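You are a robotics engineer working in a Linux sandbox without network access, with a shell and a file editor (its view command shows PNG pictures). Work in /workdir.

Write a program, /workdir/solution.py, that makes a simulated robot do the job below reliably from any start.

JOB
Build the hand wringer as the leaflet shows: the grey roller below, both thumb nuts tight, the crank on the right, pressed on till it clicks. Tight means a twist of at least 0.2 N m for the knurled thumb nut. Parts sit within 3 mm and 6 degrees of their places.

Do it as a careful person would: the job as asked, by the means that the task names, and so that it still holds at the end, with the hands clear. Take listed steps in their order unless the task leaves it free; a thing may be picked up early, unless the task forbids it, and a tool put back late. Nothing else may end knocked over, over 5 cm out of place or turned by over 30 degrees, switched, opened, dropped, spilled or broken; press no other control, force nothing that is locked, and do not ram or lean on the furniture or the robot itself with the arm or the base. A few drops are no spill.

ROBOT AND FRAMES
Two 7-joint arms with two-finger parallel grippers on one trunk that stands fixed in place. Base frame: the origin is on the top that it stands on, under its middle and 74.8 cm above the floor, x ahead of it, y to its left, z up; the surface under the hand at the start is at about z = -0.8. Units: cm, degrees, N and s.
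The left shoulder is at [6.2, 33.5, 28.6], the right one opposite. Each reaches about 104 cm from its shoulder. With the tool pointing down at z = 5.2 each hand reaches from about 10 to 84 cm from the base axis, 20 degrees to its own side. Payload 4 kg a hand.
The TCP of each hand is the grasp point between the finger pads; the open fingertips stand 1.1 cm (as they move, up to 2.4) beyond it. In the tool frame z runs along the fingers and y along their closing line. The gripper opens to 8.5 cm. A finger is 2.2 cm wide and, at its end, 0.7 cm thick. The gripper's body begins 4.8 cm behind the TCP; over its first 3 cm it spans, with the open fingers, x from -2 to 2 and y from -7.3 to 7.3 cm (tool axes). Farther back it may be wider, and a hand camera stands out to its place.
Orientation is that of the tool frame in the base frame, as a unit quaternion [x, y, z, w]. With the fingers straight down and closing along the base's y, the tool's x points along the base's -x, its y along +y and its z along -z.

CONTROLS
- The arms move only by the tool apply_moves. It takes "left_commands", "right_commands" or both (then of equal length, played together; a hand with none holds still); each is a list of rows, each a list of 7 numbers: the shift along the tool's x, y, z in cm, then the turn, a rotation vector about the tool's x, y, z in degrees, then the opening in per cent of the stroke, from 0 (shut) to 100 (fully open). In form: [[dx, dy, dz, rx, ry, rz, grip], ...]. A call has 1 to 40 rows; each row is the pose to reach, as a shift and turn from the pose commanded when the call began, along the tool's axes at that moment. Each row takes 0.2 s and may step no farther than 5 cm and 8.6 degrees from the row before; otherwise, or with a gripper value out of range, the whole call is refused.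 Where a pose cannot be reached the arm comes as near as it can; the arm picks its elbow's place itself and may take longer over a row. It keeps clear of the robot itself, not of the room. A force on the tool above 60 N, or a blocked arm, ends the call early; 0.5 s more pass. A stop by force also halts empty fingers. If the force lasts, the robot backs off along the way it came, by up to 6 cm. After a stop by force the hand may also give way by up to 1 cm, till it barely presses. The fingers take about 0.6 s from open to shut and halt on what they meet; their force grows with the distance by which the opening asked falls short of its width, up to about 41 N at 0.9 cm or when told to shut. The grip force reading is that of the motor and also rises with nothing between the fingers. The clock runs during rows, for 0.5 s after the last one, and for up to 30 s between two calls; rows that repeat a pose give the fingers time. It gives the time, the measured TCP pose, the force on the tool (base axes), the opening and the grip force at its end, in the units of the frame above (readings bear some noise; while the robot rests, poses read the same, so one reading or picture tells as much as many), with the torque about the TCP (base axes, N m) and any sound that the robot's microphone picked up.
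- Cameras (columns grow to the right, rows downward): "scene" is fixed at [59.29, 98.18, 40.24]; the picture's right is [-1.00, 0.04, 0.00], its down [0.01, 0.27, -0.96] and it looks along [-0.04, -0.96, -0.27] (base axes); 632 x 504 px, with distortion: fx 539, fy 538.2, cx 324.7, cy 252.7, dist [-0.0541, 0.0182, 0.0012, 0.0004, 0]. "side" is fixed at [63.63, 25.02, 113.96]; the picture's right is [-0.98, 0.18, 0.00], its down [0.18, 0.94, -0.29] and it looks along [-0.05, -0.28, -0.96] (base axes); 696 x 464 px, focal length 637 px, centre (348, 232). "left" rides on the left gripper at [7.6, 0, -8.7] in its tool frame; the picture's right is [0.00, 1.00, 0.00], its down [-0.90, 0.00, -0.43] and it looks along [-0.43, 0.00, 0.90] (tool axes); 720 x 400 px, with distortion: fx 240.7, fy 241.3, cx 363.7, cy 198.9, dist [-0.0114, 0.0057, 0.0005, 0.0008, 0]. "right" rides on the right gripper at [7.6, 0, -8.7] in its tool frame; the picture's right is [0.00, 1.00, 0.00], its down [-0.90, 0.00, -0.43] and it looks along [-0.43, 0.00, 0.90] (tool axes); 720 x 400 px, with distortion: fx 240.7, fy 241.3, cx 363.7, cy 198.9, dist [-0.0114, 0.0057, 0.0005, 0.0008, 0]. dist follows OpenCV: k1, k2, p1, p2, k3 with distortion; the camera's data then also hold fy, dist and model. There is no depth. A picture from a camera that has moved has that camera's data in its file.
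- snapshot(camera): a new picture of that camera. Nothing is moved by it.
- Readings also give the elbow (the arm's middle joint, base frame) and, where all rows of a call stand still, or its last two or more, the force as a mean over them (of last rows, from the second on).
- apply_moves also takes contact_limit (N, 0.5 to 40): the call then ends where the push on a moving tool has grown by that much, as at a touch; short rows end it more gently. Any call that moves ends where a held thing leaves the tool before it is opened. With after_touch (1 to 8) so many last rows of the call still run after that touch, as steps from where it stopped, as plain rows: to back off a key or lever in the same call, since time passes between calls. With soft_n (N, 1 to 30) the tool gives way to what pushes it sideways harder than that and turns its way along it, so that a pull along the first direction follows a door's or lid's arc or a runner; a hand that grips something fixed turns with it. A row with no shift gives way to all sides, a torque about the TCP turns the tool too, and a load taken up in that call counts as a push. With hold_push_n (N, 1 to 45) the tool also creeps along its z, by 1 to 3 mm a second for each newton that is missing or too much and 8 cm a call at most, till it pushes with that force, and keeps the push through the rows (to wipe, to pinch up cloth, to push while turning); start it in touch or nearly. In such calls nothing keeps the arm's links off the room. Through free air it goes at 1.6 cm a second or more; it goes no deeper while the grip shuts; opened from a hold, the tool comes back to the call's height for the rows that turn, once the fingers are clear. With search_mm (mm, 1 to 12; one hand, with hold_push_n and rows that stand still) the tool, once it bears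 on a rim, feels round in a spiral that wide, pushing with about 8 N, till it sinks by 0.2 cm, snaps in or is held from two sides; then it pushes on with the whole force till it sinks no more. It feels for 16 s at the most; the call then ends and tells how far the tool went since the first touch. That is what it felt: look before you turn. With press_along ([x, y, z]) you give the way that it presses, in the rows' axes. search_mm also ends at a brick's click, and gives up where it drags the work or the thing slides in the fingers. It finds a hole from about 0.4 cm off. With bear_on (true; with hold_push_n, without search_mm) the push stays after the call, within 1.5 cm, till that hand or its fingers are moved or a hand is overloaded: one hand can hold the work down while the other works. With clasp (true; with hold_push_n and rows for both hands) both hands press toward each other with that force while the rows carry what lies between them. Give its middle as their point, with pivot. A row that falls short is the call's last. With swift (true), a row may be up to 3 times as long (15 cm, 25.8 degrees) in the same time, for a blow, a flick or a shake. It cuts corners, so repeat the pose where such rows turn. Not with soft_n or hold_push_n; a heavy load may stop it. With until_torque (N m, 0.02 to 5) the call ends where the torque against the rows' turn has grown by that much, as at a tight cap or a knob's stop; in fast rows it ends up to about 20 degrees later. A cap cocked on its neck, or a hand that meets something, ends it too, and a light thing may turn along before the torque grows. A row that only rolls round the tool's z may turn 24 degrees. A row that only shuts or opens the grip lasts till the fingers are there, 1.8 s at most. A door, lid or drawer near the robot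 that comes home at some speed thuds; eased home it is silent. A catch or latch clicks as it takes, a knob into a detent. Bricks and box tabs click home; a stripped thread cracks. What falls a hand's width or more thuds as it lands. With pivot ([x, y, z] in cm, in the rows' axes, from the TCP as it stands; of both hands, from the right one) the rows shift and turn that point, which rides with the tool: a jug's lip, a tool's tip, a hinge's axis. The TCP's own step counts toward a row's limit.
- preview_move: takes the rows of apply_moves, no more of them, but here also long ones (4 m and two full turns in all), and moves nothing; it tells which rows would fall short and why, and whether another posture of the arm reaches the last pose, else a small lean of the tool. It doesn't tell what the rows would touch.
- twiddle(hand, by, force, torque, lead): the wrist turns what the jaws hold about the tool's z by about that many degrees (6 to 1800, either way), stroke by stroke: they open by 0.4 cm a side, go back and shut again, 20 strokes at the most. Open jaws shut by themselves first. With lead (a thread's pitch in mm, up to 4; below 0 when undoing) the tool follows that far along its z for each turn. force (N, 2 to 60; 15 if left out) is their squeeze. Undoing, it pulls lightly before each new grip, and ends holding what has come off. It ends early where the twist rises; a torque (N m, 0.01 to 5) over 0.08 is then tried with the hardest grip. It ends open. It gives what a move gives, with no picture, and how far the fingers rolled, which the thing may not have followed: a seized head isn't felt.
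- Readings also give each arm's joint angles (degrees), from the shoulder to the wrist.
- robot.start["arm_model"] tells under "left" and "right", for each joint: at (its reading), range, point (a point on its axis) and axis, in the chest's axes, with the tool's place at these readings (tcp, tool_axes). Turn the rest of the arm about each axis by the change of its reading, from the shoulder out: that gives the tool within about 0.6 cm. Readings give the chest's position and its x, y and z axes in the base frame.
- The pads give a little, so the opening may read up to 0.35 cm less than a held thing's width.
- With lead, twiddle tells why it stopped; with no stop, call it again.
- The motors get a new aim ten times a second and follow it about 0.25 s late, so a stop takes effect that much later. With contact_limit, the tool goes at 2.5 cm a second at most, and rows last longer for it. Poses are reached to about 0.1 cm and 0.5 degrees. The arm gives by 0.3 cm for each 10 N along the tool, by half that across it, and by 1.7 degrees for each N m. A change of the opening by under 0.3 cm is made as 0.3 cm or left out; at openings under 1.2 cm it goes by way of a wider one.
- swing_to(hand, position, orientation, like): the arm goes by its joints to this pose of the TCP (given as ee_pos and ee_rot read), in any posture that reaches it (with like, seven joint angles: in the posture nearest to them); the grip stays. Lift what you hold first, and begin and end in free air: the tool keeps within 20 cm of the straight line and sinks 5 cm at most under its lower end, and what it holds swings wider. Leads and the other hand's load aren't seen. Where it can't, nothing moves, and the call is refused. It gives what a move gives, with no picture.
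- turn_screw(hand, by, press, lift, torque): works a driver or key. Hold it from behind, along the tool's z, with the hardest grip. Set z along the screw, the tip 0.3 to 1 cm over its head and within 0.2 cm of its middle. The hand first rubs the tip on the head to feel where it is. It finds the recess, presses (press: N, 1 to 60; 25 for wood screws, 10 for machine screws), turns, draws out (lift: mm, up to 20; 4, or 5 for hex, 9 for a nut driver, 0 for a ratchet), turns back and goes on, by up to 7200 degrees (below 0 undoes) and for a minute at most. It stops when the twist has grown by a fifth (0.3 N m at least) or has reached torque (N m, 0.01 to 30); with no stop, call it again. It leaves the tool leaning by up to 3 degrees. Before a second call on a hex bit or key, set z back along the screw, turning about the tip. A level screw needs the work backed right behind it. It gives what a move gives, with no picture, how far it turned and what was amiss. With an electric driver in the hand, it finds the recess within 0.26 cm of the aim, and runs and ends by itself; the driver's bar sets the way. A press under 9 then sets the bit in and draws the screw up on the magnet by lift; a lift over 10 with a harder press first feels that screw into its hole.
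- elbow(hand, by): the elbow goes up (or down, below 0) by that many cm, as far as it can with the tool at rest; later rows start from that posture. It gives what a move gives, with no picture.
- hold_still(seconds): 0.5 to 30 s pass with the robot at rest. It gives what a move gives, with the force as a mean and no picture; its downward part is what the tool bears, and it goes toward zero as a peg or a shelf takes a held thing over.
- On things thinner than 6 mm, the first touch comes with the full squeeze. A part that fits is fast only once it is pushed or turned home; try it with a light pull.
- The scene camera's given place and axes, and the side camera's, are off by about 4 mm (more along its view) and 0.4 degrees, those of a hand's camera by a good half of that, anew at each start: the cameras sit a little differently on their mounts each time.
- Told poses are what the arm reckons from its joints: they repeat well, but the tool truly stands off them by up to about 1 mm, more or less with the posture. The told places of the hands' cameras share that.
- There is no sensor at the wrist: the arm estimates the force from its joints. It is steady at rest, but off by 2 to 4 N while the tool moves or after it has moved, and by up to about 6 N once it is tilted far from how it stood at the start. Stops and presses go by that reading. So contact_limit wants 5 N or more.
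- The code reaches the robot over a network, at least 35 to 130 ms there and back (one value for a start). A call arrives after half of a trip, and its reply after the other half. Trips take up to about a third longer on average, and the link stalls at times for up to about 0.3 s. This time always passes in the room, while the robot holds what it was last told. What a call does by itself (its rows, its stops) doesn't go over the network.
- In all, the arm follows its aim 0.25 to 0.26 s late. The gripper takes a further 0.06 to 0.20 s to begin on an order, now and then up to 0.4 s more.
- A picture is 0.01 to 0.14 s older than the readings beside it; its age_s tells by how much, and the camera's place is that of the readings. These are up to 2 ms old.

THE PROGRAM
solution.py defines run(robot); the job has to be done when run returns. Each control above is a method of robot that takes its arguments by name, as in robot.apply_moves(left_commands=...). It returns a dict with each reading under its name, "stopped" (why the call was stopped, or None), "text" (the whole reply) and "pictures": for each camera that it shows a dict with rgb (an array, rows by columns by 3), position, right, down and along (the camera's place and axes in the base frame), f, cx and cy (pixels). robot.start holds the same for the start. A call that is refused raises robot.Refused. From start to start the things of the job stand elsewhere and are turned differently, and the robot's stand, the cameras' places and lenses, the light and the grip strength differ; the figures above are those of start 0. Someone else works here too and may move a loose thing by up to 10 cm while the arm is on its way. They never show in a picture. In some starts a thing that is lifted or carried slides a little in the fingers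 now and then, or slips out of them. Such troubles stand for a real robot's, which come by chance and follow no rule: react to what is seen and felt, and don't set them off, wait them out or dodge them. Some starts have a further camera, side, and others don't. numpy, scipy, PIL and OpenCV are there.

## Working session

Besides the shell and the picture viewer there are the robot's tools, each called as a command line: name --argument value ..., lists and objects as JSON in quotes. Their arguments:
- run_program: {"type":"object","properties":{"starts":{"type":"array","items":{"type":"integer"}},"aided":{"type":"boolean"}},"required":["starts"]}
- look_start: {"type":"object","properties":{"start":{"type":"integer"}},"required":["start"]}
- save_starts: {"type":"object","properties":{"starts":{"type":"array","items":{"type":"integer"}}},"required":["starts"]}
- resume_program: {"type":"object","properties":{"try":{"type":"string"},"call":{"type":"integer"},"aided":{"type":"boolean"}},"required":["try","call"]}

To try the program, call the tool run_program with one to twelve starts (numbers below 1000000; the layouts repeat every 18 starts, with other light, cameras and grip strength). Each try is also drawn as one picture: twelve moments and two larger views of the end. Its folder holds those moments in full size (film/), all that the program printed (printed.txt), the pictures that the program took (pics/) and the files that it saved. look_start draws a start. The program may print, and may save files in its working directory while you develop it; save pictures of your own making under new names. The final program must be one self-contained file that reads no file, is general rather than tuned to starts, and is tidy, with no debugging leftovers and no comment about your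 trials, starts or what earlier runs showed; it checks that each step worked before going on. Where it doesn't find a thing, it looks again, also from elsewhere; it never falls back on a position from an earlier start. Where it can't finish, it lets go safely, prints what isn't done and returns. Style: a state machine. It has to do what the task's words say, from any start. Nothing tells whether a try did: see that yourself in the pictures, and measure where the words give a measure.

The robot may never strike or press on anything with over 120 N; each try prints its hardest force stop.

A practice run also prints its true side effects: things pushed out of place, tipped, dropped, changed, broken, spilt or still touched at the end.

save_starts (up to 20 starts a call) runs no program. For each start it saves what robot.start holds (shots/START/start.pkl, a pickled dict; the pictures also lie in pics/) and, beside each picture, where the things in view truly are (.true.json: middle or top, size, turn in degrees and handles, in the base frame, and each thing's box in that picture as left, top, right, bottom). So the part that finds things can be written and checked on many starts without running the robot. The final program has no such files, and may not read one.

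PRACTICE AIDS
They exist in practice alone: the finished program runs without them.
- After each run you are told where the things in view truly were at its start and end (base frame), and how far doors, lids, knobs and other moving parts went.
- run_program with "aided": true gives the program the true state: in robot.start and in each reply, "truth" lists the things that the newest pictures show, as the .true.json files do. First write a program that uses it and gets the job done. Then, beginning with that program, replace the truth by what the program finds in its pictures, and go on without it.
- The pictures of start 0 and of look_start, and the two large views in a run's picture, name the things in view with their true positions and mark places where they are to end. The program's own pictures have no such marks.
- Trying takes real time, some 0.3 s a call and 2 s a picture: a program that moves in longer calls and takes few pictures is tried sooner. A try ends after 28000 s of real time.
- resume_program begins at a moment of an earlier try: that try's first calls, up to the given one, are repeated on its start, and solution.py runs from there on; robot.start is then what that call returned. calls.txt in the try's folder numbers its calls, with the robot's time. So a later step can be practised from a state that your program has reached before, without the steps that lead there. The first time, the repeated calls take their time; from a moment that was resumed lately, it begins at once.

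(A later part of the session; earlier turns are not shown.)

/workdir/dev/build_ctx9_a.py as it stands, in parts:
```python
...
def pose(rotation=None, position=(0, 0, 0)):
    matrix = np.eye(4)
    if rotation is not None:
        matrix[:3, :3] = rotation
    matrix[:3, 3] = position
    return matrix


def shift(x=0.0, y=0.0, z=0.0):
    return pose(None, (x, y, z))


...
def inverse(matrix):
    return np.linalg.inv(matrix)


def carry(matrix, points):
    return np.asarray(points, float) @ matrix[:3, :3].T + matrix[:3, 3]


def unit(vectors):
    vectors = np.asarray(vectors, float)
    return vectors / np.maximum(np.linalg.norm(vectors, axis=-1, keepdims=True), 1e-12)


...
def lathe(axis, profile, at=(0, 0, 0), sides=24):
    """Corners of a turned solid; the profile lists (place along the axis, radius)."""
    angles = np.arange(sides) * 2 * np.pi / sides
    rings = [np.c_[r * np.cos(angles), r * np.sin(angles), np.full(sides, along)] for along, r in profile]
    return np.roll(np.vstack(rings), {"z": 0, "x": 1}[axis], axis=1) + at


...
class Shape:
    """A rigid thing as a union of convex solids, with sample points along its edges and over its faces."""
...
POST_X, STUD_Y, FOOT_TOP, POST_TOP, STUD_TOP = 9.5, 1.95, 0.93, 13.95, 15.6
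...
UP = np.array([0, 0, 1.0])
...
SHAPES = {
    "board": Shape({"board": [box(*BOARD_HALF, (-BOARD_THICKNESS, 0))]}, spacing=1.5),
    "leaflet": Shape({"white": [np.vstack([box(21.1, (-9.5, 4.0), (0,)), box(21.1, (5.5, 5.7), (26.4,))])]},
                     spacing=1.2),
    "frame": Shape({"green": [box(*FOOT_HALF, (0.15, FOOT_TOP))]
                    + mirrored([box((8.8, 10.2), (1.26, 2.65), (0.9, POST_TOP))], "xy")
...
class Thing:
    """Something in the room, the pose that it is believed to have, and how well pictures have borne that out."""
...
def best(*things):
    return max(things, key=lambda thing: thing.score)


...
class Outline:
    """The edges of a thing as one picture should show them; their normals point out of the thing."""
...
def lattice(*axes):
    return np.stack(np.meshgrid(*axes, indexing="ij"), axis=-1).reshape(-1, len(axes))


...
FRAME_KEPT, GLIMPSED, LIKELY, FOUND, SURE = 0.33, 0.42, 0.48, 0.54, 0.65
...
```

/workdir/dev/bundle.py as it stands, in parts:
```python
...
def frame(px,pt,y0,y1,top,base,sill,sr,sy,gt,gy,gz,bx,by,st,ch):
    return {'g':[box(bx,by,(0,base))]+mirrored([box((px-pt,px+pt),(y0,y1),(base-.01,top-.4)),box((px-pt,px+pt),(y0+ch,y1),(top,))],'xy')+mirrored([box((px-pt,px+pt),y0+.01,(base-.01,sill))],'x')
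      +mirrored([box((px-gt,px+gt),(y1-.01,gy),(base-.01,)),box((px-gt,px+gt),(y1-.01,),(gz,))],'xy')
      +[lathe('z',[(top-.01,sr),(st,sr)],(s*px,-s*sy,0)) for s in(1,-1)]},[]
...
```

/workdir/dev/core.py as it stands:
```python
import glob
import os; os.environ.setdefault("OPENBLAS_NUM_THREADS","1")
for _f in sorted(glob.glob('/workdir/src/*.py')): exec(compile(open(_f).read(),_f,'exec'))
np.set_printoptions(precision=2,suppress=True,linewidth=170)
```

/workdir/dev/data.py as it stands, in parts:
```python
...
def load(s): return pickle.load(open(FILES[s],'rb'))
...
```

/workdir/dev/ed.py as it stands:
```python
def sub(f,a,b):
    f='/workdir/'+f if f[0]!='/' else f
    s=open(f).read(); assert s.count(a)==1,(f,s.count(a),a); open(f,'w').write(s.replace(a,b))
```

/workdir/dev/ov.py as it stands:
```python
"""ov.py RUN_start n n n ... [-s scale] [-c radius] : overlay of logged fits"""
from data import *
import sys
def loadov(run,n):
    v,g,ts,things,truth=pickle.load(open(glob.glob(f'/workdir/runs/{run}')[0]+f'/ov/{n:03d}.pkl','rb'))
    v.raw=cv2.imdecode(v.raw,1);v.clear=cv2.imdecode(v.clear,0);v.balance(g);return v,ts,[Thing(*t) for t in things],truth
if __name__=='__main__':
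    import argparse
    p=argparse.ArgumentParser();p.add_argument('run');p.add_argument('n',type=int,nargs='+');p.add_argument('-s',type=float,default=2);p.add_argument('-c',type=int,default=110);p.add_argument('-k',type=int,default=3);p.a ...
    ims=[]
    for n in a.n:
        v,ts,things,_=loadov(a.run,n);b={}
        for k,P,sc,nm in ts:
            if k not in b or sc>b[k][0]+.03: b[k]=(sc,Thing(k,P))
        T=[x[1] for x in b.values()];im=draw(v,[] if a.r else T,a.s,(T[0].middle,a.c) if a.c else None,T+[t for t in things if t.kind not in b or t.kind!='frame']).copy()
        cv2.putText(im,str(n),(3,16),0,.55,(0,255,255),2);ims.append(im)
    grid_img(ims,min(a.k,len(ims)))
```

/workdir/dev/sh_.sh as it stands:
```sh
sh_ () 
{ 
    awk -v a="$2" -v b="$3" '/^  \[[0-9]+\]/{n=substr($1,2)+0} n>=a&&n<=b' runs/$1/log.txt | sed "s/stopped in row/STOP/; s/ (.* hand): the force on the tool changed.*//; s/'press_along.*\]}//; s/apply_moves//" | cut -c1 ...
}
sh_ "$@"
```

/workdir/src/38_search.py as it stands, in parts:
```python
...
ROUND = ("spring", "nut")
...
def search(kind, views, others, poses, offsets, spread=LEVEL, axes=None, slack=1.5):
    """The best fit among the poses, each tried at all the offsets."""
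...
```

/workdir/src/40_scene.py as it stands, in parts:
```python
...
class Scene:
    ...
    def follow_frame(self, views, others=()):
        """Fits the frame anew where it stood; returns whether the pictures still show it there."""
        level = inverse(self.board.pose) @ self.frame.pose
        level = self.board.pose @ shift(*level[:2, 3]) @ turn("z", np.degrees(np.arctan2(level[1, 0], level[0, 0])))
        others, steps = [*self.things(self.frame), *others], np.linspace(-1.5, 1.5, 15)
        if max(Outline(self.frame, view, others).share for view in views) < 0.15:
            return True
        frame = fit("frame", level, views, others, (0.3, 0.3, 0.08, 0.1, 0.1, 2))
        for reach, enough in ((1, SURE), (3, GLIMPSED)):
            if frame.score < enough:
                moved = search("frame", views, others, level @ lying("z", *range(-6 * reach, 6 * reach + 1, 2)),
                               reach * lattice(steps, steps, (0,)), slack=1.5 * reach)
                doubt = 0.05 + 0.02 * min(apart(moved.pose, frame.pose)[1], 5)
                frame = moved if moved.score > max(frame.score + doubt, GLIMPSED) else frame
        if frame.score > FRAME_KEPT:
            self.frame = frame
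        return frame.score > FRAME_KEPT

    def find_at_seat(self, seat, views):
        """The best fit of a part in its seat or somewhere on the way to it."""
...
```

```bash
cd /workdir/dev; python3 - <<'E'
from ed import sub
sub('src/40_scene.py','''        if max(Outline(self.frame, view, others).share for view in views) < 0.15:
            return True
''','''        share = max(Outline(self.frame, view, others).share for view in views)
        if share < 0.15:
            return True
''')
sub('src/40_scene.py','moved.score > max(frame.score + doubt, GLIMPSED) else','moved.score > max(frame.score, GLIMPSED) + doubt else')
sub('src/40_scene.py','''        return frame.score > FRAME_KEPT

''','''        return frame.score > FRAME_KEPT or share < 0.2

''')
sub('src/40_scene.py','returns whether the pictures still show it there.','returns False where the pictures show that it has gone from there.')
E
cat > t.py <<'E'
from ov import *
np.set_printoptions(precision=2,suppress=True,sign=' ')
for d in sorted(glob.glob('/workdir/runs/04[2-5]_*')+glob.glob('/workdir/runs/051_*')):
    run=d.split('/')[-1];S=[];F=[]
    for f in sorted(glob.glob(d+'/ov/*.pkl')):
        n=int(f[-7:-4]);_,_,ts,things,truth=pickle.load(open(f,'rb'))
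        if not truth: continue
        fr=[p for k,p in things if k=='frame']
        if not fr: continue
        I=inverse(fr[0]);L=lambda nm:[(carry(I,t['centre']),t['tilt']) for t in truth if t['name']==nm]
        bar=[p for p,_ in L('top bar') if abs(p[2]-15.2)<.4 and abs(p[0])<1]
        for side in(-1,1):
            sp=[(p,t) for p,t in L('wringer spring') if abs(p[0]-9.45*side)<1 and abs(p[2]-12.8)<.3]
            bl=[p for p,_ in L('pressure block') if abs(p[0]-9.45*side)<1 and abs(p[2]-11)<.3]
            ft=[p for p,_ in L('wringer frame')]
            if sp and bl and ft: S.append((side,len(bar),*(sp[0][0]-bl[0])[:2],*(bl[0]-ft[0]-[9.5*side,0,0])[:2],sp[0][1]))
    S=np.array(S)
    if not len(S): continue
    for side in(-1,1):
        a,b=S[(S[:,0]==side)&(S[:,1]==0)],S[(S[:,0]==side)&(S[:,1]==1)]
        if len(b): print(run,f'{side:2d}','before',len(a),a[:,2:4].mean(0),'after',len(b),b[:,2:4].mean(0),'sd',b[:,2:4].std(0),'block',b[:,4:6].mean(0),'total %.2f'%np.linalg.norm(b[:,2:4].mean(0)+b[:,4:6].mean(0)),'tilt',b[-1,-1])
E
python3 t.py 2>/dev/null; grep -n "spring" ../src/25_parts.py
```

```text
042_start130 -1 before 8 [ 0. -0.] after 17 [-0.01  0.05] sd [ 0.04  0.07] block [-0.01 -0.04] total 0.01 tilt 3.0
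042_start130  1 before 4 [-0.02 -0.14] after 17 [-0.02 -0.04] sd [ 0.03  0.1 ] block [-0.03  0.06] total 0.06 tilt 2.0
042_start141 -1 before 8 [-0.04 -0.12] after 18 [-0.03 -0.12] sd [ 0.03  0.03] block [ 0.01 -0.03] total 0.15 tilt 1.0
042_start141  1 before 4 [-0.03 -0.14] after 18 [-0.   -0.18] sd [ 0.03  0.04] block [-0.05  0.02] total 0.17 tilt 2.0
043_start126 -1 before 8 [-0.07 -0.07] after 16 [-0.06 -0.08] sd [ 0.03  0.03] block [ 0.03 -0.09] total 0.18 tilt 2.0
043_start126  1 before 4 [ 0.07 -0.07] after 16 [ 0.06 -0.06] sd [ 0.02  0.02] block [-0.01 -0.05] total 0.13 tilt 1.0
043_start127 -1 before 9 [ 0.04 -0.2 ] after 16 [-0.04 -0.2 ] sd [ 0.05  0.02] block [ 0.01  0.09] total 0.12 tilt 3.0
043_start127  1 before 5 [ 0. -0.] after 16 [-0.01 -0.13] sd [ 0.04  0.09] block [-0.02 -0.  ] total 0.13 tilt 1.0
043_start128 -1 before 10 [ 0.   -0.07] after 15 [-0.01 -0.16] sd [ 0.03  0.03] block [ 0.02 -0.06] total 0.21 tilt 3.0
043_start128  1 before 5 [-0.11 -0.03] after 15 [-0.08 -0.01] sd [ 0.06  0.04] block [-0.03 -0.04] total 0.12 tilt 0.0
043_start129 -1 before 8 [ 0.    0.02] after 21 [ 0.01  0.04] sd [ 0.02  0.07] block [ 0.01  0.06] total 0.11 tilt 3.0
043_start129  1 before 4 [ 0. -0.] after 21 [ 0.    0.03] sd [ 0.01  0.08] block [-0.02  0.04] total 0.07 tilt 1.0
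043_start131 -1 before 8 [-0.06  0.08] after 15 [-0.03 -0.01] sd [ 0.05  0.06] block [-0.01 -0.03] total 0.05 tilt 3.0
043_start131  1 before 4 [-0. -0.] after 15 [ 0.01  0.01] sd [ 0.03  0.02] block [-0.04 -0.01] total 0.03 tilt 1.0
043_start132 -1 before 8 [-0.02 -0.14] after 17 [ 0.05 -0.11] sd [ 0.04  0.04] block [-0.05 -0.04] total 0.15 tilt 3.0
043_start132  1 before 4 [-0. -0.] after 17 [ 0.04 -0.07] sd [ 0.03  0.04] block [-0.03 -0.  ] total 0.07 tilt 1.0
043_start133 -1 before 13 [ 0.09  0.1 ] after 13 [ 0.03  0.01] sd [ 0.05  0.07] block [-0.07 -0.05] total 0.06 tilt 2.0
043_start133  1 before 9 [-0.  0.] after 13 [-0.01 -0.05] sd [ 0.03  0.05] block [-0.07 -0.03] total 0.11 tilt 0.0
043_start134 -1 before 7 [ 0.  0.] after 12 [-0.01  0.04] sd [ 0.02  0.07] block [-0.04 -0.01] total 0.06 tilt 2.0
043_start134  1 before 3 [ 0.1   0.02] after 12 [-0.02  0.09] sd [ 0.02  0.08] block [-0.08  0.01] total 0.14 tilt 1.0
043_start135 -1 before 8 [ 0.02 -0.1 ] after 13 [ 0.02 -0.16] sd [ 0.01  0.05] block [-0.03 -0.01] total 0.17 tilt 2.0
043_start135  1 before 4 [ 0.1   0.01] after 13 [ 0.09 -0.06] sd [ 0.03  0.05] block [-0.09 -0.01] total 0.07 tilt 1.0
044_start136 -1 before 8 [ 0.02 -0.11] after 22 [-0.02 -0.15] sd [ 0.02  0.02] block [-0.03 -0.11] total 0.26 tilt 3.0
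044_start136  1 before 4 [-0. -0.] after 22 [-0.01  0.02] sd [ 0.03  0.03] block [-0.02 -0.01] total 0.04 tilt 0.0
044_start137 -1 before 8 [-0.03  0.05] after 17 [ 0.03  0.07] sd [ 0.05  0.07] block [-0.05 -0.  ] total 0.07 tilt 1.0
044_start137  1 before 4 [ 0.  -0.1] after 17 [ 0.04  0.05] sd [ 0.05  0.09] block [-0.04  0.02] total 0.07 tilt 1.0
044_start139 -1 before 8 [-0.05  0.08] after 14 [-0.04  0.05] sd [ 0.04  0.07] block [ 0.01  0.04] total 0.09 tilt 2.0
044_start139  1 before 4 [ 0.03  0.14] after 14 [ 0. -0.] sd [ 0.06  0.09] block [-0.09  0.02] total 0.08 tilt 2.0
044_start140 -1 before 9 [ 0.01 -0.13] after 15 [ 0.01 -0.12] sd [ 0.    0.04] block [-0.04 -0.09] total 0.21 tilt 3.0
044_start140  1 before 4 [ 0. -0.] after 15 [-0.04 -0.1 ] sd [ 0.05  0.01] block [-0.01 -0.08] total 0.20 tilt 179.0
044_start142 -1 before 8 [ 0.03 -0.04] after 14 [ 0.01 -0.11] sd [ 0.04  0.04] block [ 0.03 -0.05] total 0.16 tilt 2.0
044_start142  1 before 4 [ 0.06 -0.08] after 14 [ 0.05 -0.1 ] sd [ 0.02  0.06] block [-0.02 -0.01] total 0.11 tilt 0.0
044_start143 -1 before 9 [ 0.1   0.01] after 11 [ 0.07  0.06] sd [ 0.04  0.05] block [-0.07  0.01] total 0.07 tilt 1.0
044_start143  1 before 5 [ 0.  0.] after 11 [-0.02  0.04] sd [ 0.03  0.07] block [-0.03  0.05] total 0.10 tilt 1.0
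045_start146 -1 before 8 [ 0.07 -0.07] after 32 [ 0.05 -0.12] sd [ 0.05  0.05] block [-0.05 -0.02] total 0.14 tilt 2.0
045_start146  1 before 4 [-0.07 -0.07] after 32 [-0.03 -0.07] sd [ 0.04  0.04] block [-0.02 -0.04] total 0.12 tilt 1.0
045_start154 -1 before 8 [-0.  0.] after 15 [-0.   -0.01] sd [ 0.    0.03] block [-0.07 -0.02] total 0.08 tilt 2.0
045_start154  1 before 4 [-0.  0.] after 15 [-0.04 -0.05] sd [ 0.04  0.05] block [-0.01 -0.  ] total 0.07 tilt 1.0
045_start156 -1 before 8 [-0.1  -0.08] after 27 [-0.01 -0.15] sd [ 0.05  0.05] block [-0.04 -0.02] total 0.17 tilt 2.0
045_start156  1 before 4 [-0. -0.] after 27 [-0.02  0.01] sd [ 0.07  0.05] block [-0.06 -0.01] total 0.08 tilt 2.0
045_start161 -1 before 8 [-0.02  0.2 ] after 16 [-0.01  0.11] sd [ 0.01  0.09] block [-0.01 -0.03] total 0.09 tilt 1.0
045_start161  1 before 4 [-0. -0.] after 16 [ 0.01  0.05] sd [ 0.04  0.05] block [-0.04  0.07] total 0.13 tilt 0.0
051_start234 -1 before 12 [-0.  0.] after 18 [-0.01 -0.08] sd [ 0.03  0.09] block [ 0.01 -0.02] total 0.10 tilt 2.0
051_start234  1 before 4 [ 0.07 -0.07] after 18 [ 0.03 -0.12] sd [ 0.05  0.06] block [-0.05  0.01] total 0.12 tilt 2.0
051_start240 -1 before 8 [ 0. -0.] after 17 [-0.01 -0.01] sd [ 0.03  0.02] block [ 0.   -0.03] total 0.05 tilt 3.0
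051_start240  1 before 4 [ 0.06 -0.08] after 17 [ 0.07 -0.12] sd [ 0.05  0.04] block [-0.09  0.05] total 0.08 tilt 3.0
38:    "spring": Shape({"coil": [lathe("z", [(0, 0.76), (0.13, 0.89), (2.07, 0.89), (2.2, 0.76)], sides=32)]}, spacing=0.15,
62:SPIN_AXIS = {"spring": 2, "nut": 2, "grey roller": 0, "yellow roller": 0}
72:    *(Seat(f"{name} spring", "spring", (side * POST_X, 0, 11.68), 13.6) for name, side in SIDES),
```

```bash
cd /workdir/dev; git -C /workdir status 2>/dev/null | head -2; grep -n "share" ../src/40_scene.py; cat > t.py <<'E'
from ov import *
np.set_printoptions(precision=2,suppress=True,sign=' ',floatmode='fixed',linewidth=200)
R=[]
for d in sorted(glob.glob('/workdir/runs/04[2-5]_*')+glob.glob('/workdir/runs/051_*')):
    run=d.split('/')[-1];seq=[]
    for f in sorted(glob.glob(d+'/ov/*.pkl')):
        v,_,ts,things,truth=pickle.load(open(f,'rb'));seq.append((int(f[-7:-4]),v,ts,things,truth))
    for i,(n,v,ts,things,truth) in enumerate(seq[:-1]):
        held=[t for t in ts if t[3]=='held' and t[0]=='spring'];fr=[t for t in ts if t[0]=='frame']
        if not(held and fr and truth) or any(t[3]=='held' for t in seq[i+1][2]): continue
        ty=v.pose[:3,0];tz=np.array([0,0,-1.]);tx=unit(np.cross(ty,tz));M=np.array([tx,ty,tz])
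        near=lambda T,nm,p:np.array(min((t['centre'] for t in T if t['name']==nm),key=lambda c:np.linalg.norm(c-p)))
        S=Thing('spring',held[0][1]);F=[p for k,p in things if k=='frame'][0]
        side=np.sign(carry(inverse(F),S.middle)[0]);seat=carry(F,(side*POST_X,0,11))
        try:
            e1=M@(near(truth,'wringer spring',S.middle)-S.middle);T2=seq[i+1][4]
            e2=M@(near(T2,'pressure block',seat)-seat);e3=M@(near(T2,'wringer spring',seat)-seat)
        except ValueError: continue
        R.append([*e1,*e2[:2],*e3[:2],*(e3-e2)[:2],tx@F[:3,1],side,np.degrees(np.arcsin(v.pose[2,2]))])
R=np.array(R);print(len(R),'held true-seen | block true-believed | spring after - believed seat | spring-block | tx.fy side elev')
for s in(-1,1):
    A=R[R[:,9]*s>0];print(s,len(A),A.mean(0),'\n    ',A.std(0))
E
python3 t.py
```

```text
74:        facing = sorted(views, key=lambda view: -Outline(middle, view).share)[:4]
114:        share = max(Outline(self.frame, view, others).share for view in views)
115:        if share < 0.15:
126:        return frame.score > FRAME_KEPT or share < 0.2
46 held true-seen | block true-believed | spring after - believed seat | spring-block | tx.fy side elev
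-1 30 [  0.06  -0.03   0.01  -0.01   0.00   0.04  -0.01   0.05  -0.02  -1.00   0.13 -64.62] 
     [ 0.07  0.06  0.09  0.07  0.07  0.10  0.07  0.07  0.05  0.00  0.99  4.07]
1 16 [  0.10   0.04   0.00   0.00   0.00   0.04  -0.01   0.04  -0.01   1.00  -0.25 -62.49] 
     [ 0.10  0.06  0.11  0.07  0.07  0.11  0.07  0.09  0.06  0.00  0.97  4.87]
```

```bash
cd /workdir/dev; sed -n 36,41p ../src/25_parts.py; bash sh_.sh 2>/dev/null; cd ..; bash dev/sh_.sh 051_start234 123 137 | cut -c1-130; cd dev; ls ../runs/051_start234/ov | sed -n 28,45p | tr '\n' ' '; python3 ov.py 051_start234 125 130 132 136 151 158 -c 45 -s 6 -k 3
```

```text
                    + mirrored([box((0.75, 1.15), 1.7, (2.12, 2.83)), box((0.86, 1.15), 1.7, (1.87,)),
                                box((0.75, 1.05), 1.7, (3.08,))], "x")}, spacing=0.18),
    "spring": Shape({"coil": [lathe("z", [(0, 0.76), (0.13, 0.89), (2.07, 0.89), (2.2, 0.76)], sides=32)]}, spacing=0.15,
                    holes=[(lathe("z", [(z, 0.62)]), way * UP) for z, way in ((0.14, -1), (2.06, 1))]),
    "nut": Shape({"gold": [lathe("z", [(0.6, 1.24), (1.68, 1.24)], sides=36), lathe("z", [(0, 0.71), (0.62, 0.71)])]},
                 holes=[(lathe("z", [(1.68, 0.29)], sides=16), UP), (lathe("z", [(0, 0.38)], sides=16), -UP)],
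  [123] choose t=313 cpu=66 
  [123] next_step t=313 cpu=66 
  [123] choose t=313 cpu=66 
== left spring: right cost 1.0 fitting True lean 4>0 w1.9
  [123] approach t=313 cpu=71 
    search spring 0.71 err[ 0.12 -0.12  0.  ] tilt5/0 yaw-27.5
  [125] grip t=322 cpu=71 
      #126  right {'contact_limit': 8.0} F[0.6, 0.3, -0.9] M[-0.07, 0.13, 0.1] o3.93 p[22.6, 0.96, 3.5] 
  [127] lift t=327 cpu=71 
  [128] carry_over t=329 cpu=71 
    search spring 0.53 err[-0.11 -0.14 -0.1 ] tilt1/5 yaw-27.8
    search spring 0.58 err[ 0.02 -0.01  0.16] tilt3/5 yaw-27.8
    fit frame 0.81 d[-0.05  0.02  0.03][ 0.  -0.1  0.1] err[ 0.01 -0.05  0.  ] tilt0/0 yaw0.5
  [130] align t=333 cpu=71 [5.99 0.1  1.37]
      #131  right {'contact_limit': 8.0} F[0.6, 0.2, -0.1] M[-0.11, -0.01, 0.21] o1.89 p[51.16, -12.89, 17.74] 
    search spring 0.74 err[ 0.01 -0.15  0.04] tilt0/3 yaw-27.2
    search spring 0.74 err[-0.   -0.16 -0.  ] tilt1/3 yaw-27.2
    fit frame 0.83 d[-0.   -0.01  0.04][-0.1  0.1 -0. ] err[ 0.02 -0.06  0.01] tilt0/0 yaw0.5
  [132] insert t=335 cpu=72 [2.52 0.04 0.19]
      #133  right {'contact_limit': 8.0} F[-0.7, -0.2, 1.3] M[0.03, -0.18, 0.07] o1.89 p[51.12, -12.93, 15.29] STOP 20
  [133] release t=340 cpu=72 [0.07 0.06 0.13]
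    search spring 0.60 err[-0.03 -0.1  -0.09] tilt1/0 yaw-27.5
    search spring 0.61 err[-0.02 -0.08 -0.1 ] tilt1/0 yaw-27.5
  [136] choose t=343 cpu=72 
  [136] next_step t=343 cpu=72 
  [136] choose t=343 cpu=72 
== right spring: right cost 9.7 fitting False lean 0>0 w1.9
  [136] approach t=343 cpu=76 
    search spring 0.65 err[ 0.25 -0.09 -0.44] tilt179/0 yaw3.5
125.pkl 130.pkl 132.pkl 136.pkl 138.pkl 140.pkl 145.pkl 149.pkl 151.pkl 156.pkl 158.pkl 162.pkl 164.pkl 169.pkl 171.pkl 175.pkl 177.pkl 182.pkl 
```

View /workdir/v/a.png

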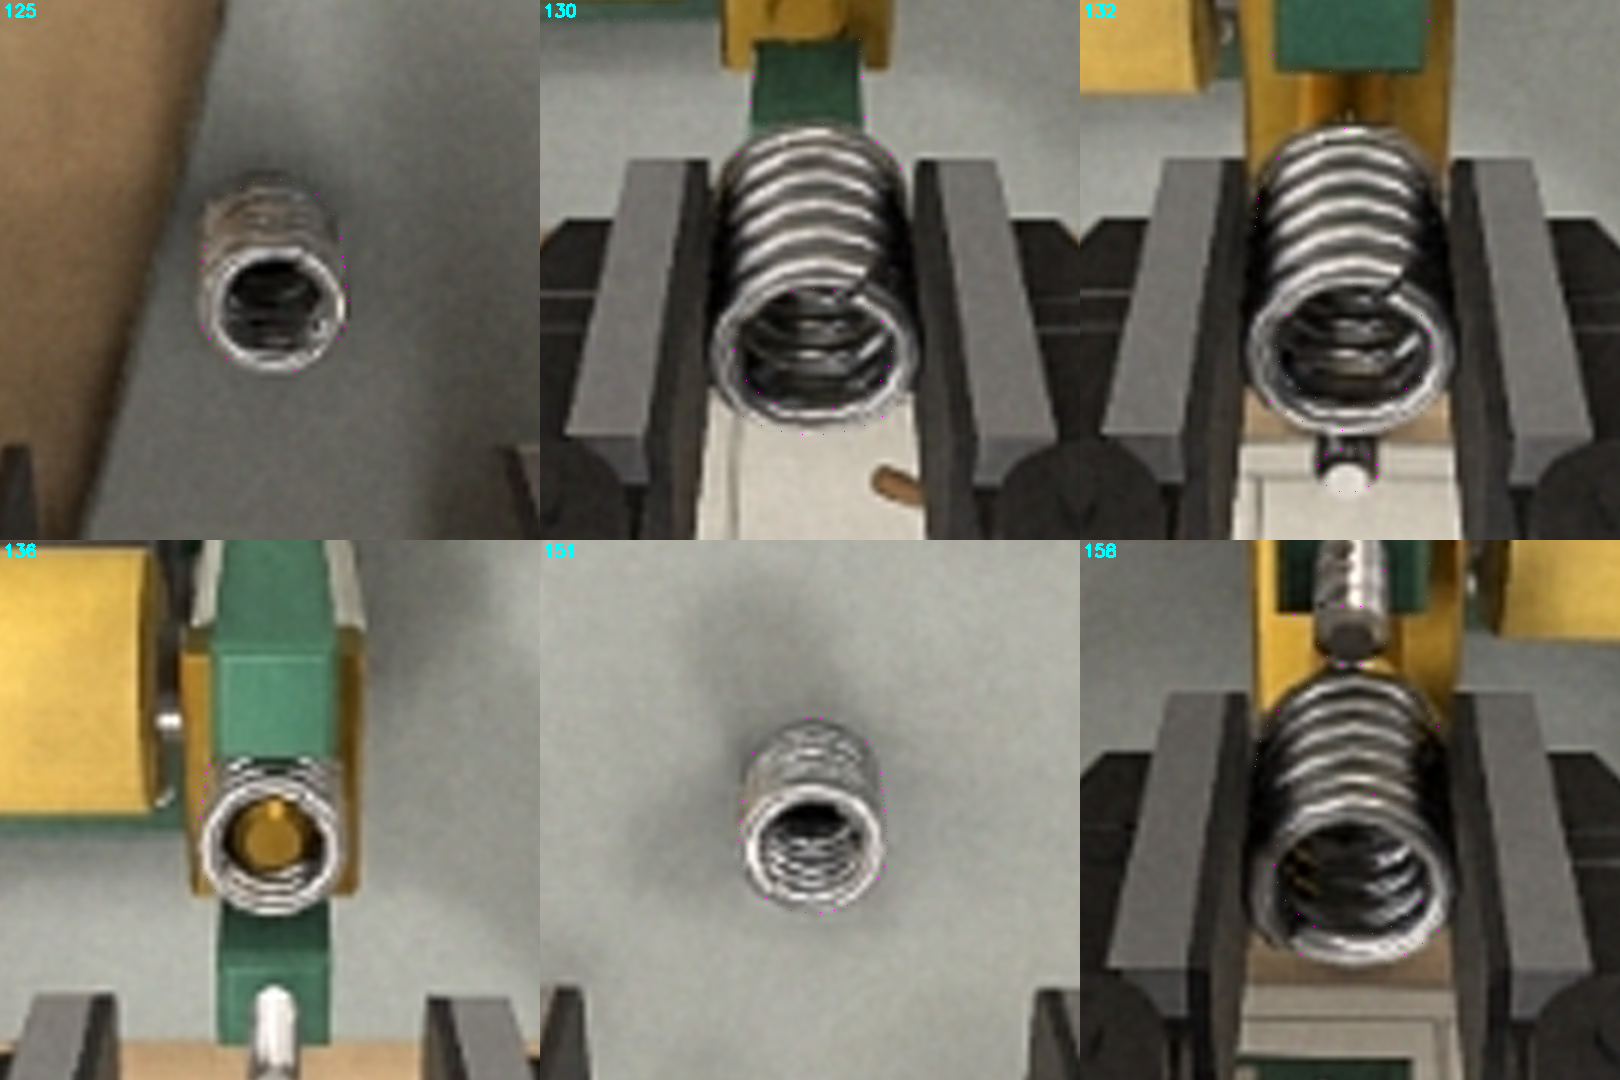

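```bash
cd /workdir; cat src/38_search.py | sed -n '1,40p;85,145p'; grep -h -A1 "approach t" runs/04[2-5]_*/log.txt runs/051_*/log.txt | grep "search spring" | sed 's/.*err//' | awk '{printf "%s | ", $0} NR%4==0{print ""}' | sed 's/yaw[-0-9.]*//g'; echo;  grep -h -A1 "approach t" runs/04[6-9]_*/log.txt | grep -c "search spring"; grep -h "== .* spring" runs/04[6-9]_*/log.txt | sed 's/.*lean //; s/ w.*//' | tr '\n' ' '
```

```text
# ---------------------------------------------------------------- searching the pictures

LEVEL, LEANING, ANYHOW = (1, 1, 0.03, 0.3, 0.3, 20), (0.5, 0.5, 0.3, 15, 15, 20), (1, 1, 1, 25, 25, 25)
FRAME_KEPT, GLIMPSED, LIKELY, FOUND, SURE = 0.33, 0.42, 0.48, 0.54, 0.65


def lying(axis, *angles):
    return [turn(axis, angle) for angle in angles]


# The ways in which each kind of thing comes to rest: first the usual ones, then the rare ones.
RESTS = {
    "liner": (lying("x", 0, 180), lying("x", 90) + lying("y", 90)),
    "block": (lying("x", 0), lying("x", 25, 58, 90, 122) + lying("y", 25, 60, 90)),
    "spring": (lying("x", 0, 90), lying("x", 45)),
    "nut": (lying("x", 0, 180), lying("x", 46, 90)),
    "bar": (lying("x", 0) + lying("y", 3.5), lying("y", 7.5, 13) + lying("x", 90, 142, 180)),
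    "crank": ([turn("y", -2.3) @ rest for rest in lying("x", 86, -86)], lying("y", -90, 55)),
    "grey roller": (lying("x", 0), lying("y", 7)),
    "yellow roller": (lying("x", 0), lying("y", -7, 7)),
}
ROUND = ("spring", "nut")
# Parts that look much the same end for end: that turn, and how much better they have to fit upside down.
LOOKALIKES = {"liner": (shift(z=8.2) @ turn("x", 180), 0.04), "nut": (shift(z=2.28) @ turn("x", 180), -0.07),
              "yellow roller": (turn("z", 180), 0)}


def resting(kind, rest, yaws):
    """Poses of a thing that rests in one way on the plane z = 0, with its middle over the origin."""
    shape = SHAPES[kind]
    x, y, _ = carry(rest, shape.inner.mean(axis=0) if kind in ("crank", "yellow roller") else shape.middle)
    if abs(rest[2, 2]) > 0.9999 and kind in (*ROUND, "liner", "block", "bar", "grey roller", "frame"):
        yaws = yaws[:1] if kind in ROUND else yaws[yaws < yaws[0] + 180]
    return [turn("z", yaw) @ shift(-x, -y, -carry(rest, shape.corners)[:, 2].min()) @ rest for yaw in yaws]


def search(kind, views, others, poses, offsets, spread=LEVEL, axes=None, slack=1.5):
    """The best fit among the poses, each tried at all the offsets."""
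    guesses = []


def propped(kind, centre, views, known):
    """The best fit of a thing that leans on something near a point, in whatever way."""
    middle, steps = shift(*SHAPES[kind].middle), np.linspace(-2, 2, 7)
    poses = np.array([pose(rotation, centre) for rotation in Rotation.random(400, 0).as_matrix()]) @ inverse(middle)

    def refined(guesses):
        return best(*(fit(kind, guess, views, known, ANYHOW, reaches=(10, 8, 6, 6, 4, 4, 3, 2, 2, 1.5)) for guess in guesses))

    thing = refined(search(kind, views, known, batch, lattice(steps, steps, steps), ANYHOW, slack=4).pose
                    for batch in np.split(poses, 8))
    return refined(thing.pose @ middle @ flip @ quarter @ inverse(middle)
                   for flip in lying("x", 0, 180) for quarter in lying("z", 0, 90))


def depth_in(board, frame, thing):
    """How far a thing would reach into the board, the table or the frame's foot."""
    corners, on_frame = (carry(inverse(ground.pose) @ thing.pose, thing.shape.corners) for ground in (board, frame))
    beside = (np.abs(corners[:, :2]) > BOARD_HALF - 0.5).any(axis=1)
    on_foot = (np.abs(on_frame[:, :2]) < FOOT_HALF - 0.5).all(axis=1)
    return (FOOT_TOP * on_foot - BOARD_THICKNESS * beside - corners[:, 2]).max()


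def end_for_end(thing, views, others):
    """A thing turned end for end, with a score that is above the thing's own if it fits better so."""
    flip, handicap = LOOKALIKES[thing.kind]
    kept, turned = (fit(thing.kind, place, views, others, (0.2, 0.2, 0.2, 2, 2, 2)) for place in (thing.pose, thing.pose @ flip))
    turned.score += thing.score - kept.score + handicap * turned.pose[2, 2]
    return turned


def identify(kinds, spot, views, known, board, frame, thorough):
    """Which of the kinds lies at a spot on the board, on the frame's foot or on the table, and how."""
    centre = carry(board.pose, [[*spot, 1.5]])
    on_foot = (np.abs(carry(inverse(frame.pose), centre)[0, :2]) < FOOT_HALF + 1).all()
    views = sorted((view for view in views if in_sight(view, centre, known)[0]),
                   key=lambda view: np.linalg.norm(centre - view.pose[:3, 3]))
    beyond, found = (np.abs(spot) - BOARD_HALF).max(), Thing("board", board.pose)
    for stage, kind in itertools.product((0, 1), kinds):
        if stage and found.score > SURE + 0.05:
            break
        radius = SHAPES[kind].radius
        steps = np.linspace(-1, 1, 15) * (0.5 + min(0.4 * radius, 3))
        sunk = [0, -0.5, -1] if on_foot else [0] if beyond < -2 else [1] if beyond > radius + 1 else [0, 0.5, 1]
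        offsets = lattice(steps, steps, -BOARD_THICKNESS * np.array(sunk)) @ board.pose[:3, :3].T
        for rest in RESTS[kind][stage]:
            poses = resting(kind, rest, np.arange(0, 360, 15 if radius < 4 else 10 if radius < 8 else 5))
            thing = search(kind, views[:4], known, board.pose @ shift(*spot) @ poses, offsets)
            if thing.score > max(FOUND, found.score) - 0.14 and len(views) > 1:
                leaning = fit(kind, fit(kind, thing.pose, views[:6], known, LEANING).pose, views[:4], known, LEANING)
                leaning.score -= 0.035 + 0.2 * max(depth_in(board, frame, leaning) - 0.4, 0)
                thing = best(thing, leaning)
            thing.score -= 0.03 * (rest[2, 2] < -0.3)
            found = best(found, thing)
    for kind in kinds if thorough and found.score < SURE and len(views) > 1 else ():
        thing = propped(kind, centre[0] + UP, views[:4], known)
        thing.score = min(thing.score - 0.05, SURE - 0.01) * (depth_in(board, frame, thing) < 0.25)
        found = best(found, thing)
    ends = [found, end_for_end(found, views[:4], known)] if found.kind in LOOKALIKES else [found]
    return max(ends, key=lambda end: end.score - 0.08 * abs(depth_in(board, frame, end)))
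[-0.01  0.02 -0.04] tilt1/0  | [-0.1   0.02 -0.04] tilt1/0  | [-0.02  0.03 -0.05] tilt1/0  | [-0.   -0.06 -0.03] tilt2/0  | 
[-0.02 -0.02 -0.02] tilt1/0  | [-0.01 -0.07 -0.03] tilt1/0  | [ 0.   -0.09 -0.02] tilt1/0  | [ 0.05 -0.09 -0.02] tilt1/0  | 
[ 0.03  0.   -0.02] tilt1/0  | [-0.04 -0.   -0.02] tilt1/0  | [ 0.11 -0.02 -0.02] tilt0/0  | [ 0.01  0.   -0.02] tilt0/0  | 
[0.09 0.03 0.  ] tilt0/0  | [ 0.06  0.02 -0.02] tilt5/0  | [-0.   -0.04  0.07] tilt5/0  | [ 0.06  0.04 -0.05] tilt0/0  | 
[-0.01  0.04 -0.02] tilt0/0  | [ 0.06  0.03 -0.01] tilt1/0  | [ 0.01  0.06 -0.03] tilt1/0  | [ 0.13 -0.03 -0.02] tilt2/0  | 
[ 0.02  0.01 -0.05] tilt0/0  | [0.01 0.05 0.05] tilt4/0  | [ 0.01  0.09 -0.04] tilt1/0  | [-0.06 -0.01 -0.04] tilt1/0  | 
[ 0.02 -0.01 -0.01] tilt1/0  | [-0.02  0.   -0.01] tilt1/0  | [-0.02 -0.13 -0.06] tilt1/0  | [ 0.08 -0.03 -0.07] tilt1/0  | 
[-0.07 -0.05 -0.02] tilt1/0  | [ 0.1  -0.07 -0.01] tilt1/0  | [ 0.01 -0.02 -0.05] tilt1/0  | [ 0.03  0.07 -0.01] tilt105/90  | 
[ 0.03  0.06 -0.05] tilt0/180  | [ 0.06 -0.03 -0.04] tilt1/0  | [-0.01  0.14 -0.04] tilt0/0  | [-0.11  0.08 -0.04] tilt0/0  | 
[ 0.06 -0.03  0.04] tilt0/0  | [ 0.05 -0.11  0.05] tilt1/0  | [0.07 0.02 0.04] tilt1/0  | [-0.05  0.01  0.04] tilt1/0  | 
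[0.06 0.09 0.03] tilt1/0  | [0.18 0.02 0.03] tilt1/0  | [ 0.01 -0.1   0.1 ] tilt2/0  | [ 0.08 -0.13  0.09] tilt1/0  | 
[ 0.07 -0.16 -0.01] tilt1/0  | [ 0.12 -0.12  0.  ] tilt5/0  | [ 0.25 -0.09 -0.44] tilt179/0  | [-0.19 -0.12 -0.44] tilt179/0  | 
[ 0.02 -0.05  0.  ] tilt1/0  | [ 0.14 -0.1   0.04] tilt7/0  | [ 0.   -0.16  0.09] tilt3/0  | 
54
0>0 0>0 15>15 0>0 15>15 0>0 16>15 0>0 30>60 0>0 3>0 9>15 0>0 0>0 0>0 0>0 15>15 0>0 0>0 0>0 15>15 0>0 0>0 0>0 4>0 0>0 0>0 0>0 7>0 0>0 0>0 0>0 0>0 3>0 15>15 0>0 0>0 0>0 15>15 0>0 30>60 0>0 0>0 15>15 0>0 45>45 0>0 4>0 2>0 0>0 0>0 0>0 0>0 0>0 
```

```bash
cd /workdir/dev; python3 - <<'E'
from ed import sub
sub('src/38_search.py','''                thing = best(thing, leaning)
''','''                if kind in ROUND and leaning.pose[:3, 2] @ thing.pose[:3, 2] > np.cos(np.radians(9)):
                    leaning.pose = thing.pose
                thing = best(thing, leaning)
''')
E
cat > t.py <<'E'
from ov import *
import core
np.set_printoptions(precision=3,suppress=True,sign=' ',floatmode='fixed',linewidth=200)
C=[]
for d in sorted(glob.glob('/workdir/runs/04[2-5]_*')+glob.glob('/workdir/runs/051_*')):
    run=d.split('/')[-1]
    for f in sorted(glob.glob(d+'/ov/*.pkl')):
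        v,_,ts,things,truth=pickle.load(open(f,'rb'))
        held=[t for t in ts if t[3]=='held' and t[0]=='spring'];fr=[t for t in ts if t[0]=='frame']
        if not(held and fr and truth): continue
        v,ts,things,truth=loadov(run,int(f[-7:-4]));ty=v.pose[:3,0];tz=np.array([0,0,-1.]);tx=unit(np.cross(ty,tz));M=np.array([tx,ty,tz])
        S=Thing('spring',held[0][1]);F=fr[0][1];side=np.sign(carry(inverse(F),S.middle)[0]);seat=carry(F,(side*POST_X,0,11))
        near=lambda nm,p:np.array(min((t['centre'] for t in truth if t['name']==nm),key=lambda c:np.linalg.norm(c-p)))
        try: true=near('wringer spring',S.middle)-(near('pressure block',seat)-seat)*[1,1,0]
        except ValueError: continue
        if np.linalg.norm(true-S.middle)<1: C.append((v,S,things,M,true))
print(len(C))
def test(h,r,rh,zh,r0=.76):
    core.SHAPES['spring']=Shape({"coil": [lathe("z", [(-h, r0), (0.13-h, r), (2.07+h, r), (2.2+h, r0)], sides=32)]}, spacing=0.15,holes=[(lathe("z", [(z, rh)]), way * UP) for z, way in ((zh, -1), (2.2-zh, 1))])
    E=[]
    for v,S,things,M,true in C:
        axes=pose(M.T,S.middle);near=np.linspace(-.2,.2,9)
        t=search('spring',[v],things,[shift(*((true-S.middle)*[0,0,1]))@S.pose],lattice(near,near/2,(0,))@M,(0.08,0.05,0.06,.5,1.5,.5),axes,slack=1);E.append([*(M@(true-t.middle)),t.score])
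    E=np.array(E);print((h,r,rh,zh,r0),E.mean(0),E.std(0),flush=True)
for a in [(0,.89,.62,.14),(0,.92,.62,.14),(0,.95,.62,.14,.82),(.05,.89,.62,.09),(-.05,.89,.62,.19),(0,.89,.66,.14),(0,.92,.66,.14,.8),(0,.92,.66,.07,.8),(0,.89,.62,.05),(-.05,.92,.64,.1,.8)]: test(*a)
E
time python3 t.py
```

```text
92
(0, 0.89, 0.62, 0.14, 0.76) [ 0.092 -0.016 -0.002  0.595] [ 0.075  0.057  0.013  0.082]
(0, 0.92, 0.62, 0.14, 0.76) [ 0.100 -0.019 -0.005  0.581] [ 0.076  0.059  0.012  0.085]
(0, 0.95, 0.62, 0.14, 0.82) [ 0.108 -0.019 -0.008  0.551] [ 0.081  0.061  0.010  0.087]
(0.05, 0.89, 0.62, 0.09, 0.76) [ 0.074 -0.018 -0.007  0.588] [ 0.079  0.060  0.012  0.085]
(-0.05, 0.89, 0.62, 0.19, 0.76) [ 0.113 -0.018  0.002  0.583] [ 0.078  0.058  0.013  0.083]
(0, 0.89, 0.66, 0.14, 0.76) [ 0.100 -0.016 -0.009  0.573] [ 0.076  0.060  0.013  0.090]
(0, 0.92, 0.66, 0.14, 0.8) [ 0.111 -0.022 -0.011  0.569] [ 0.078  0.061  0.013  0.090]
(0, 0.92, 0.66, 0.07, 0.8) [ 0.091 -0.022 -0.012  0.564] [ 0.080  0.064  0.013  0.092]
(0, 0.89, 0.62, 0.05, 0.76) [ 0.059 -0.014 -0.003  0.599] [ 0.073  0.058  0.013  0.081]
(-0.05, 0.92, 0.64, 0.1, 0.8) [ 0.088 -0.016 -0.006  0.602] [ 0.076  0.061  0.015  0.089]
real	0m55.624s
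user	0m54.711s
sys	0m0.802s
```

```bash
cd /workdir/dev; sed -i '$d' t.py; cat >> t.py <<'E'
for a in [(0,.89,.62,0),(0,.89,.59,0.05),(0,.89,.59,0),(0,.87,.6,0),(0,.87,.6,0,.72),(0,.89,.6,0,.7),(0,.89,.57,0.02),(0,.89,.6,-.05),(-.03,.87,.6,-.03),(0.03,.86,.59,-.03,.72),(0,.85,.59,0)]: test(*a)
E
python3 t.py; sed -n '/class Shape/,/def edges_seen/p' ../src/20_shapes.py
```

```text
92
(0, 0.89, 0.62, 0, 0.76) [ 0.040 -0.013 -0.004  0.588] [ 0.074  0.059  0.011  0.083]
(0, 0.89, 0.59, 0.05, 0.76) [ 0.052 -0.009  0.001  0.564] [ 0.071  0.062  0.013  0.080]
(0, 0.89, 0.59, 0, 0.76) [ 0.033 -0.008  0.000  0.557] [ 0.076  0.062  0.012  0.084]
(0, 0.87, 0.6, 0, 0.76) [ 0.028 -0.009  0.002  0.569] [ 0.072  0.060  0.010  0.086]
(0, 0.87, 0.6, 0, 0.72) [ 0.027 -0.010  0.003  0.570] [ 0.073  0.060  0.011  0.085]
(0, 0.89, 0.6, 0, 0.7) [ 0.037 -0.011 -0.002  0.566] [ 0.073  0.059  0.010  0.084]
(0, 0.89, 0.57, 0.02, 0.76) [ 0.048 -0.002 -0.000  0.535] [ 0.079  0.063  0.013  0.085]
(0, 0.89, 0.6, -0.05, 0.76) [ 0.022 -0.009 -0.001  0.549] [ 0.084  0.062  0.011  0.087]
(-0.03, 0.87, 0.6, -0.03, 0.76) [ 0.009 -0.008  0.005  0.550] [ 0.074  0.060  0.011  0.089]
(0.03, 0.86, 0.59, -0.03, 0.72) [ 0.016 -0.009  0.003  0.550] [ 0.076  0.061  0.012  0.086]
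(0, 0.85, 0.59, 0, 0.76) [ 0.024 -0.004  0.007  0.549] [ 0.079  0.058  0.011  0.090]
class Shape:
    """A rigid thing as a union of convex solids, with sample points along its edges and over its faces."""

    def __init__(self, painted, holes=(), spacing=0.25):
        self.paints = [paint for paint, solids in painted.items() for _ in solids]
        self.solids = [solid for solids in painted.values() for solid in solids]
        self.corners = np.vstack(self.solids)
        self.low, self.high = self.corners.min(axis=0), self.corners.max(axis=0)
        self.middle, self.radius = (self.low + self.high) / 2, np.linalg.norm(self.high - self.low) / 2
        hulls = [ConvexHull(solid) for solid in self.solids]
        planes = [np.unique(hull.equations.round(5), axis=0) for hull in hulls]
        self.planes = np.vstack(planes).astype(np.float32)
        self.first_plane = np.cumsum([0] + [len(p) for p in planes[:-1]])
        main = [i for i, paint in enumerate(self.paints) if paint == self.paints[0]]
        area, random = sum(hulls[i].area for i in main), np.random.default_rng(0)
        self.inner = np.vstack([random.dirichlet(np.full(len(self.solids[i]), 2.5 / len(self.solids[i])),
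                                                 round(60 * hulls[i].area / area)) @ self.solids[i] for i in main])
        samples = np.array([(*sample, [index, length, 0]) for index, hull in enumerate(hulls)
                            for *sample, length in self._edges(hull, spacing)])
        points, _, normal_a, normal_b, _ = np.swapaxes(samples, 0, 1)
        buried = [self.contains(points + 0.02 * a - 0.01 * unit(b - (a * b).sum(1)[:, None] * a))
                  for a, b in ((normal_a, normal_b), (normal_b, normal_a))]
        samples = list(samples[~(buried[0] | buried[1])])
        for ring, normal in holes:
            more = [-1, np.linalg.norm(ring[1] - ring[0]), 0]
            samples += [(p, unit(np.cross(normal, p - ring.mean(axis=0))), normal, normal, more) for p in ring]
        self.points, self.tangents, self.normal_a, self.normal_b, more = np.swapaxes(np.array(samples), 0, 1)
        self.owner, self.lengths = more[:, 0].astype(int), more[:, 1]
        self.sharp = ((self.normal_a * self.normal_b).sum(1) < 0.5) | (self.owner < 0)
        scattered, gaps = [], np.full(len(self.points), np.inf)
        while gaps.max() > 0.3 + 0.1 * self.radius:
            scattered.append(self.points[gaps.argmax()])
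            gaps = np.minimum(gaps, np.linalg.norm(self.points - scattered[-1], axis=1))
        self.scattered = np.array(scattered)

    def spheres(self, place):
        """Small spheres (x, y, z, radius) scattered over the shape's edges."""
        return np.c_[carry(place, self.scattered), np.full(len(self.scattered), 0.2)]

    @staticmethod
    def _edges(hull, spacing):
        for face, neighbours in enumerate(hull.neighbors):
            for corner, other in enumerate(neighbours):
                normal_a, normal_b = hull.equations[[face, other], :3]
                if other > face and normal_a @ normal_b < 0.9999:
                    a, b = hull.points[np.delete(hull.simplices[face], corner)]
                    count = max(1, round(np.linalg.norm(b - a) / spacing))
                    for share in (np.arange(count) + 0.5) / count:
                        yield a + share * (b - a), unit(b - a), normal_a, normal_b, np.linalg.norm(b - a) / count

    def depths(self, points):
        """How far each point lies outside each solid's planes."""
        return np.maximum.reduceat(points @ self.planes[:, :3].T + self.planes[:, 3], self.first_plane, axis=1)

    def distances(self, points):
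        """A close lower bound on each point's distance from the shape."""
        boxed = [np.linalg.norm(points - np.clip(points, s.min(axis=0), s.max(axis=0)), axis=1) for s in self.solids]
        depths = self.depths(points)
        return np.where(depths > 0, np.maximum(depths, np.transpose(boxed)), depths).min(axis=1)

    def contains(self, points):
        return self.depths(points).min(axis=1) < 0

    def entry(self, eye, points):
        """Where rays from the eye through the points enter the shape (1 is at the point), and in which solid."""
        rays = (points - eye).astype(np.float32)
        first, solid = np.full(len(rays), np.inf), np.zeros(len(rays), int)
        aside = (self.middle - eye) @ (self.middle - eye) - (unit(rays) @ (self.middle - eye)) ** 2
        near = np.flatnonzero(aside < self.radius ** 2)
        if len(near):
            rate = self.planes[:, :3] @ rays[near].T
            rate[rate == 0] = 1e-9
            meet = -(self.planes @ np.float32([*eye, 1]))[:, None] / rate
            enter, leave = np.where(rate < 0, meet, 0), np.where(rate > 0, meet, np.inf)
            spans = list(zip(self.first_plane, [*self.first_plane[1:], None]))
            enter = np.array([enter[a:b].max(axis=0) for a, b in spans])
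            enter[enter >= np.array([leave[a:b].min(axis=0) for a, b in spans])] = np.inf
            first[near], solid[near] = enter.min(axis=0), enter.argmin(axis=0)
        return first, solid

    def hides(self, eye, points):
        return self.entry(eye, points)[0] < 1 - 0.03 / np.linalg.norm(points - eye, axis=1)

    def edges_seen(self, eye, most):
```

```bash
cd /workdir/dev; cat p8.py both.sh; (time sh both.sh p8.py) > p8_before.txt 2>&1; tail -45 p8_before.txt | cut -c1-250
```

```text
from data import *
from p4 import report
import time,sys,core
for k in map(int,sys.argv[1:]):
    s,A,sv,vs=views_of(k);F=tframe(s);t0=time.time();S=Scene([A.kinematics[h].shoulder for h in HANDS]);sv=[v for v in sv if v.camera!='side']
    ok=S.find_frame(sv) and S.find_front(sv)
    if not ok: print(k,'no frame',S.frame);continue
    e=apart(S.frame.pose,F);fs=agreement(S.frame,sv)[0]
    for c in ('left','right','scene'):
        g=128/S.board_colour([v for v in sv+vs if v.camera==c])
        for v in sv+vs:
            if v.camera==c: v.balance(g)
    calibrate([S.frame,S.board],[v for v in vs+sv if v.camera in HANDS],A.corrections);t1=time.time()
    S.find_fixtures(sv+vs);t=[t for t in s['truth'] if 'leaflet' in t['name']][0];L=shift(*t['centre'][:2],F[2,3]-.9)@turn('z',t['yaw']);t2=time.time()
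    core.DEBUG[:]=[0];S.find_parts(vs)
    print(k,f'{t1-t0:.0f}+{t2-t1:.0f}+{time.time()-t2:.0f}s F{fs:.2f}',np.array([*e,*apart(S.frame.pose,F)]),f'L{S.leaflet_score:.2f}',S.leaflet and np.array(apart(S.leaflet.pose,L)).round(1),len(S.fixed),'|'.join(report(t,sc,s) if t in S.loose else f'({sc:.2f})' for sc,t in core.DEBUG[1:] if sc>.5 and (sc<.68 or '!' in report(t,sc,s))),dict(S.missing()) or '',flush=True)
    pickle.dump(([(t.kind,t.pose) for t in [S.board]+S.things()],A.corrections,s),open(f'/workdir/dev/scenes/{k}.pkl','wb'))
(python3 $1 0 1 2 4 5 6 7 8 9 > /tmp/a.txt 2>&1 &  python3 $1 10 11 12 13 14 15 16 17 39 > /tmp/b.txt 2>&1; wait); cat /tmp/a.txt /tmp/b.txt
Traceback (most recent call last):
  File "/workdir/dev/p8.py", line 6, in <module>
    ok=S.find_frame(sv) and S.find_front(sv)
                            ^^^^^^^^^^^^
AttributeError: 'Scene' object has no attribute 'find_front'. Did you mean: 'find_frame'?
Traceback (most recent call last):
  File "/workdir/dev/p8.py", line 6, in <module>
    ok=S.find_frame(sv) and S.find_front(sv)
                            ^^^^^^^^^^^^
AttributeError: 'Scene' object has no attribute 'find_front'. Did you mean: 'find_frame'?

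real	0m2.041s
user	0m3.726s
sys	0m0.134s
```

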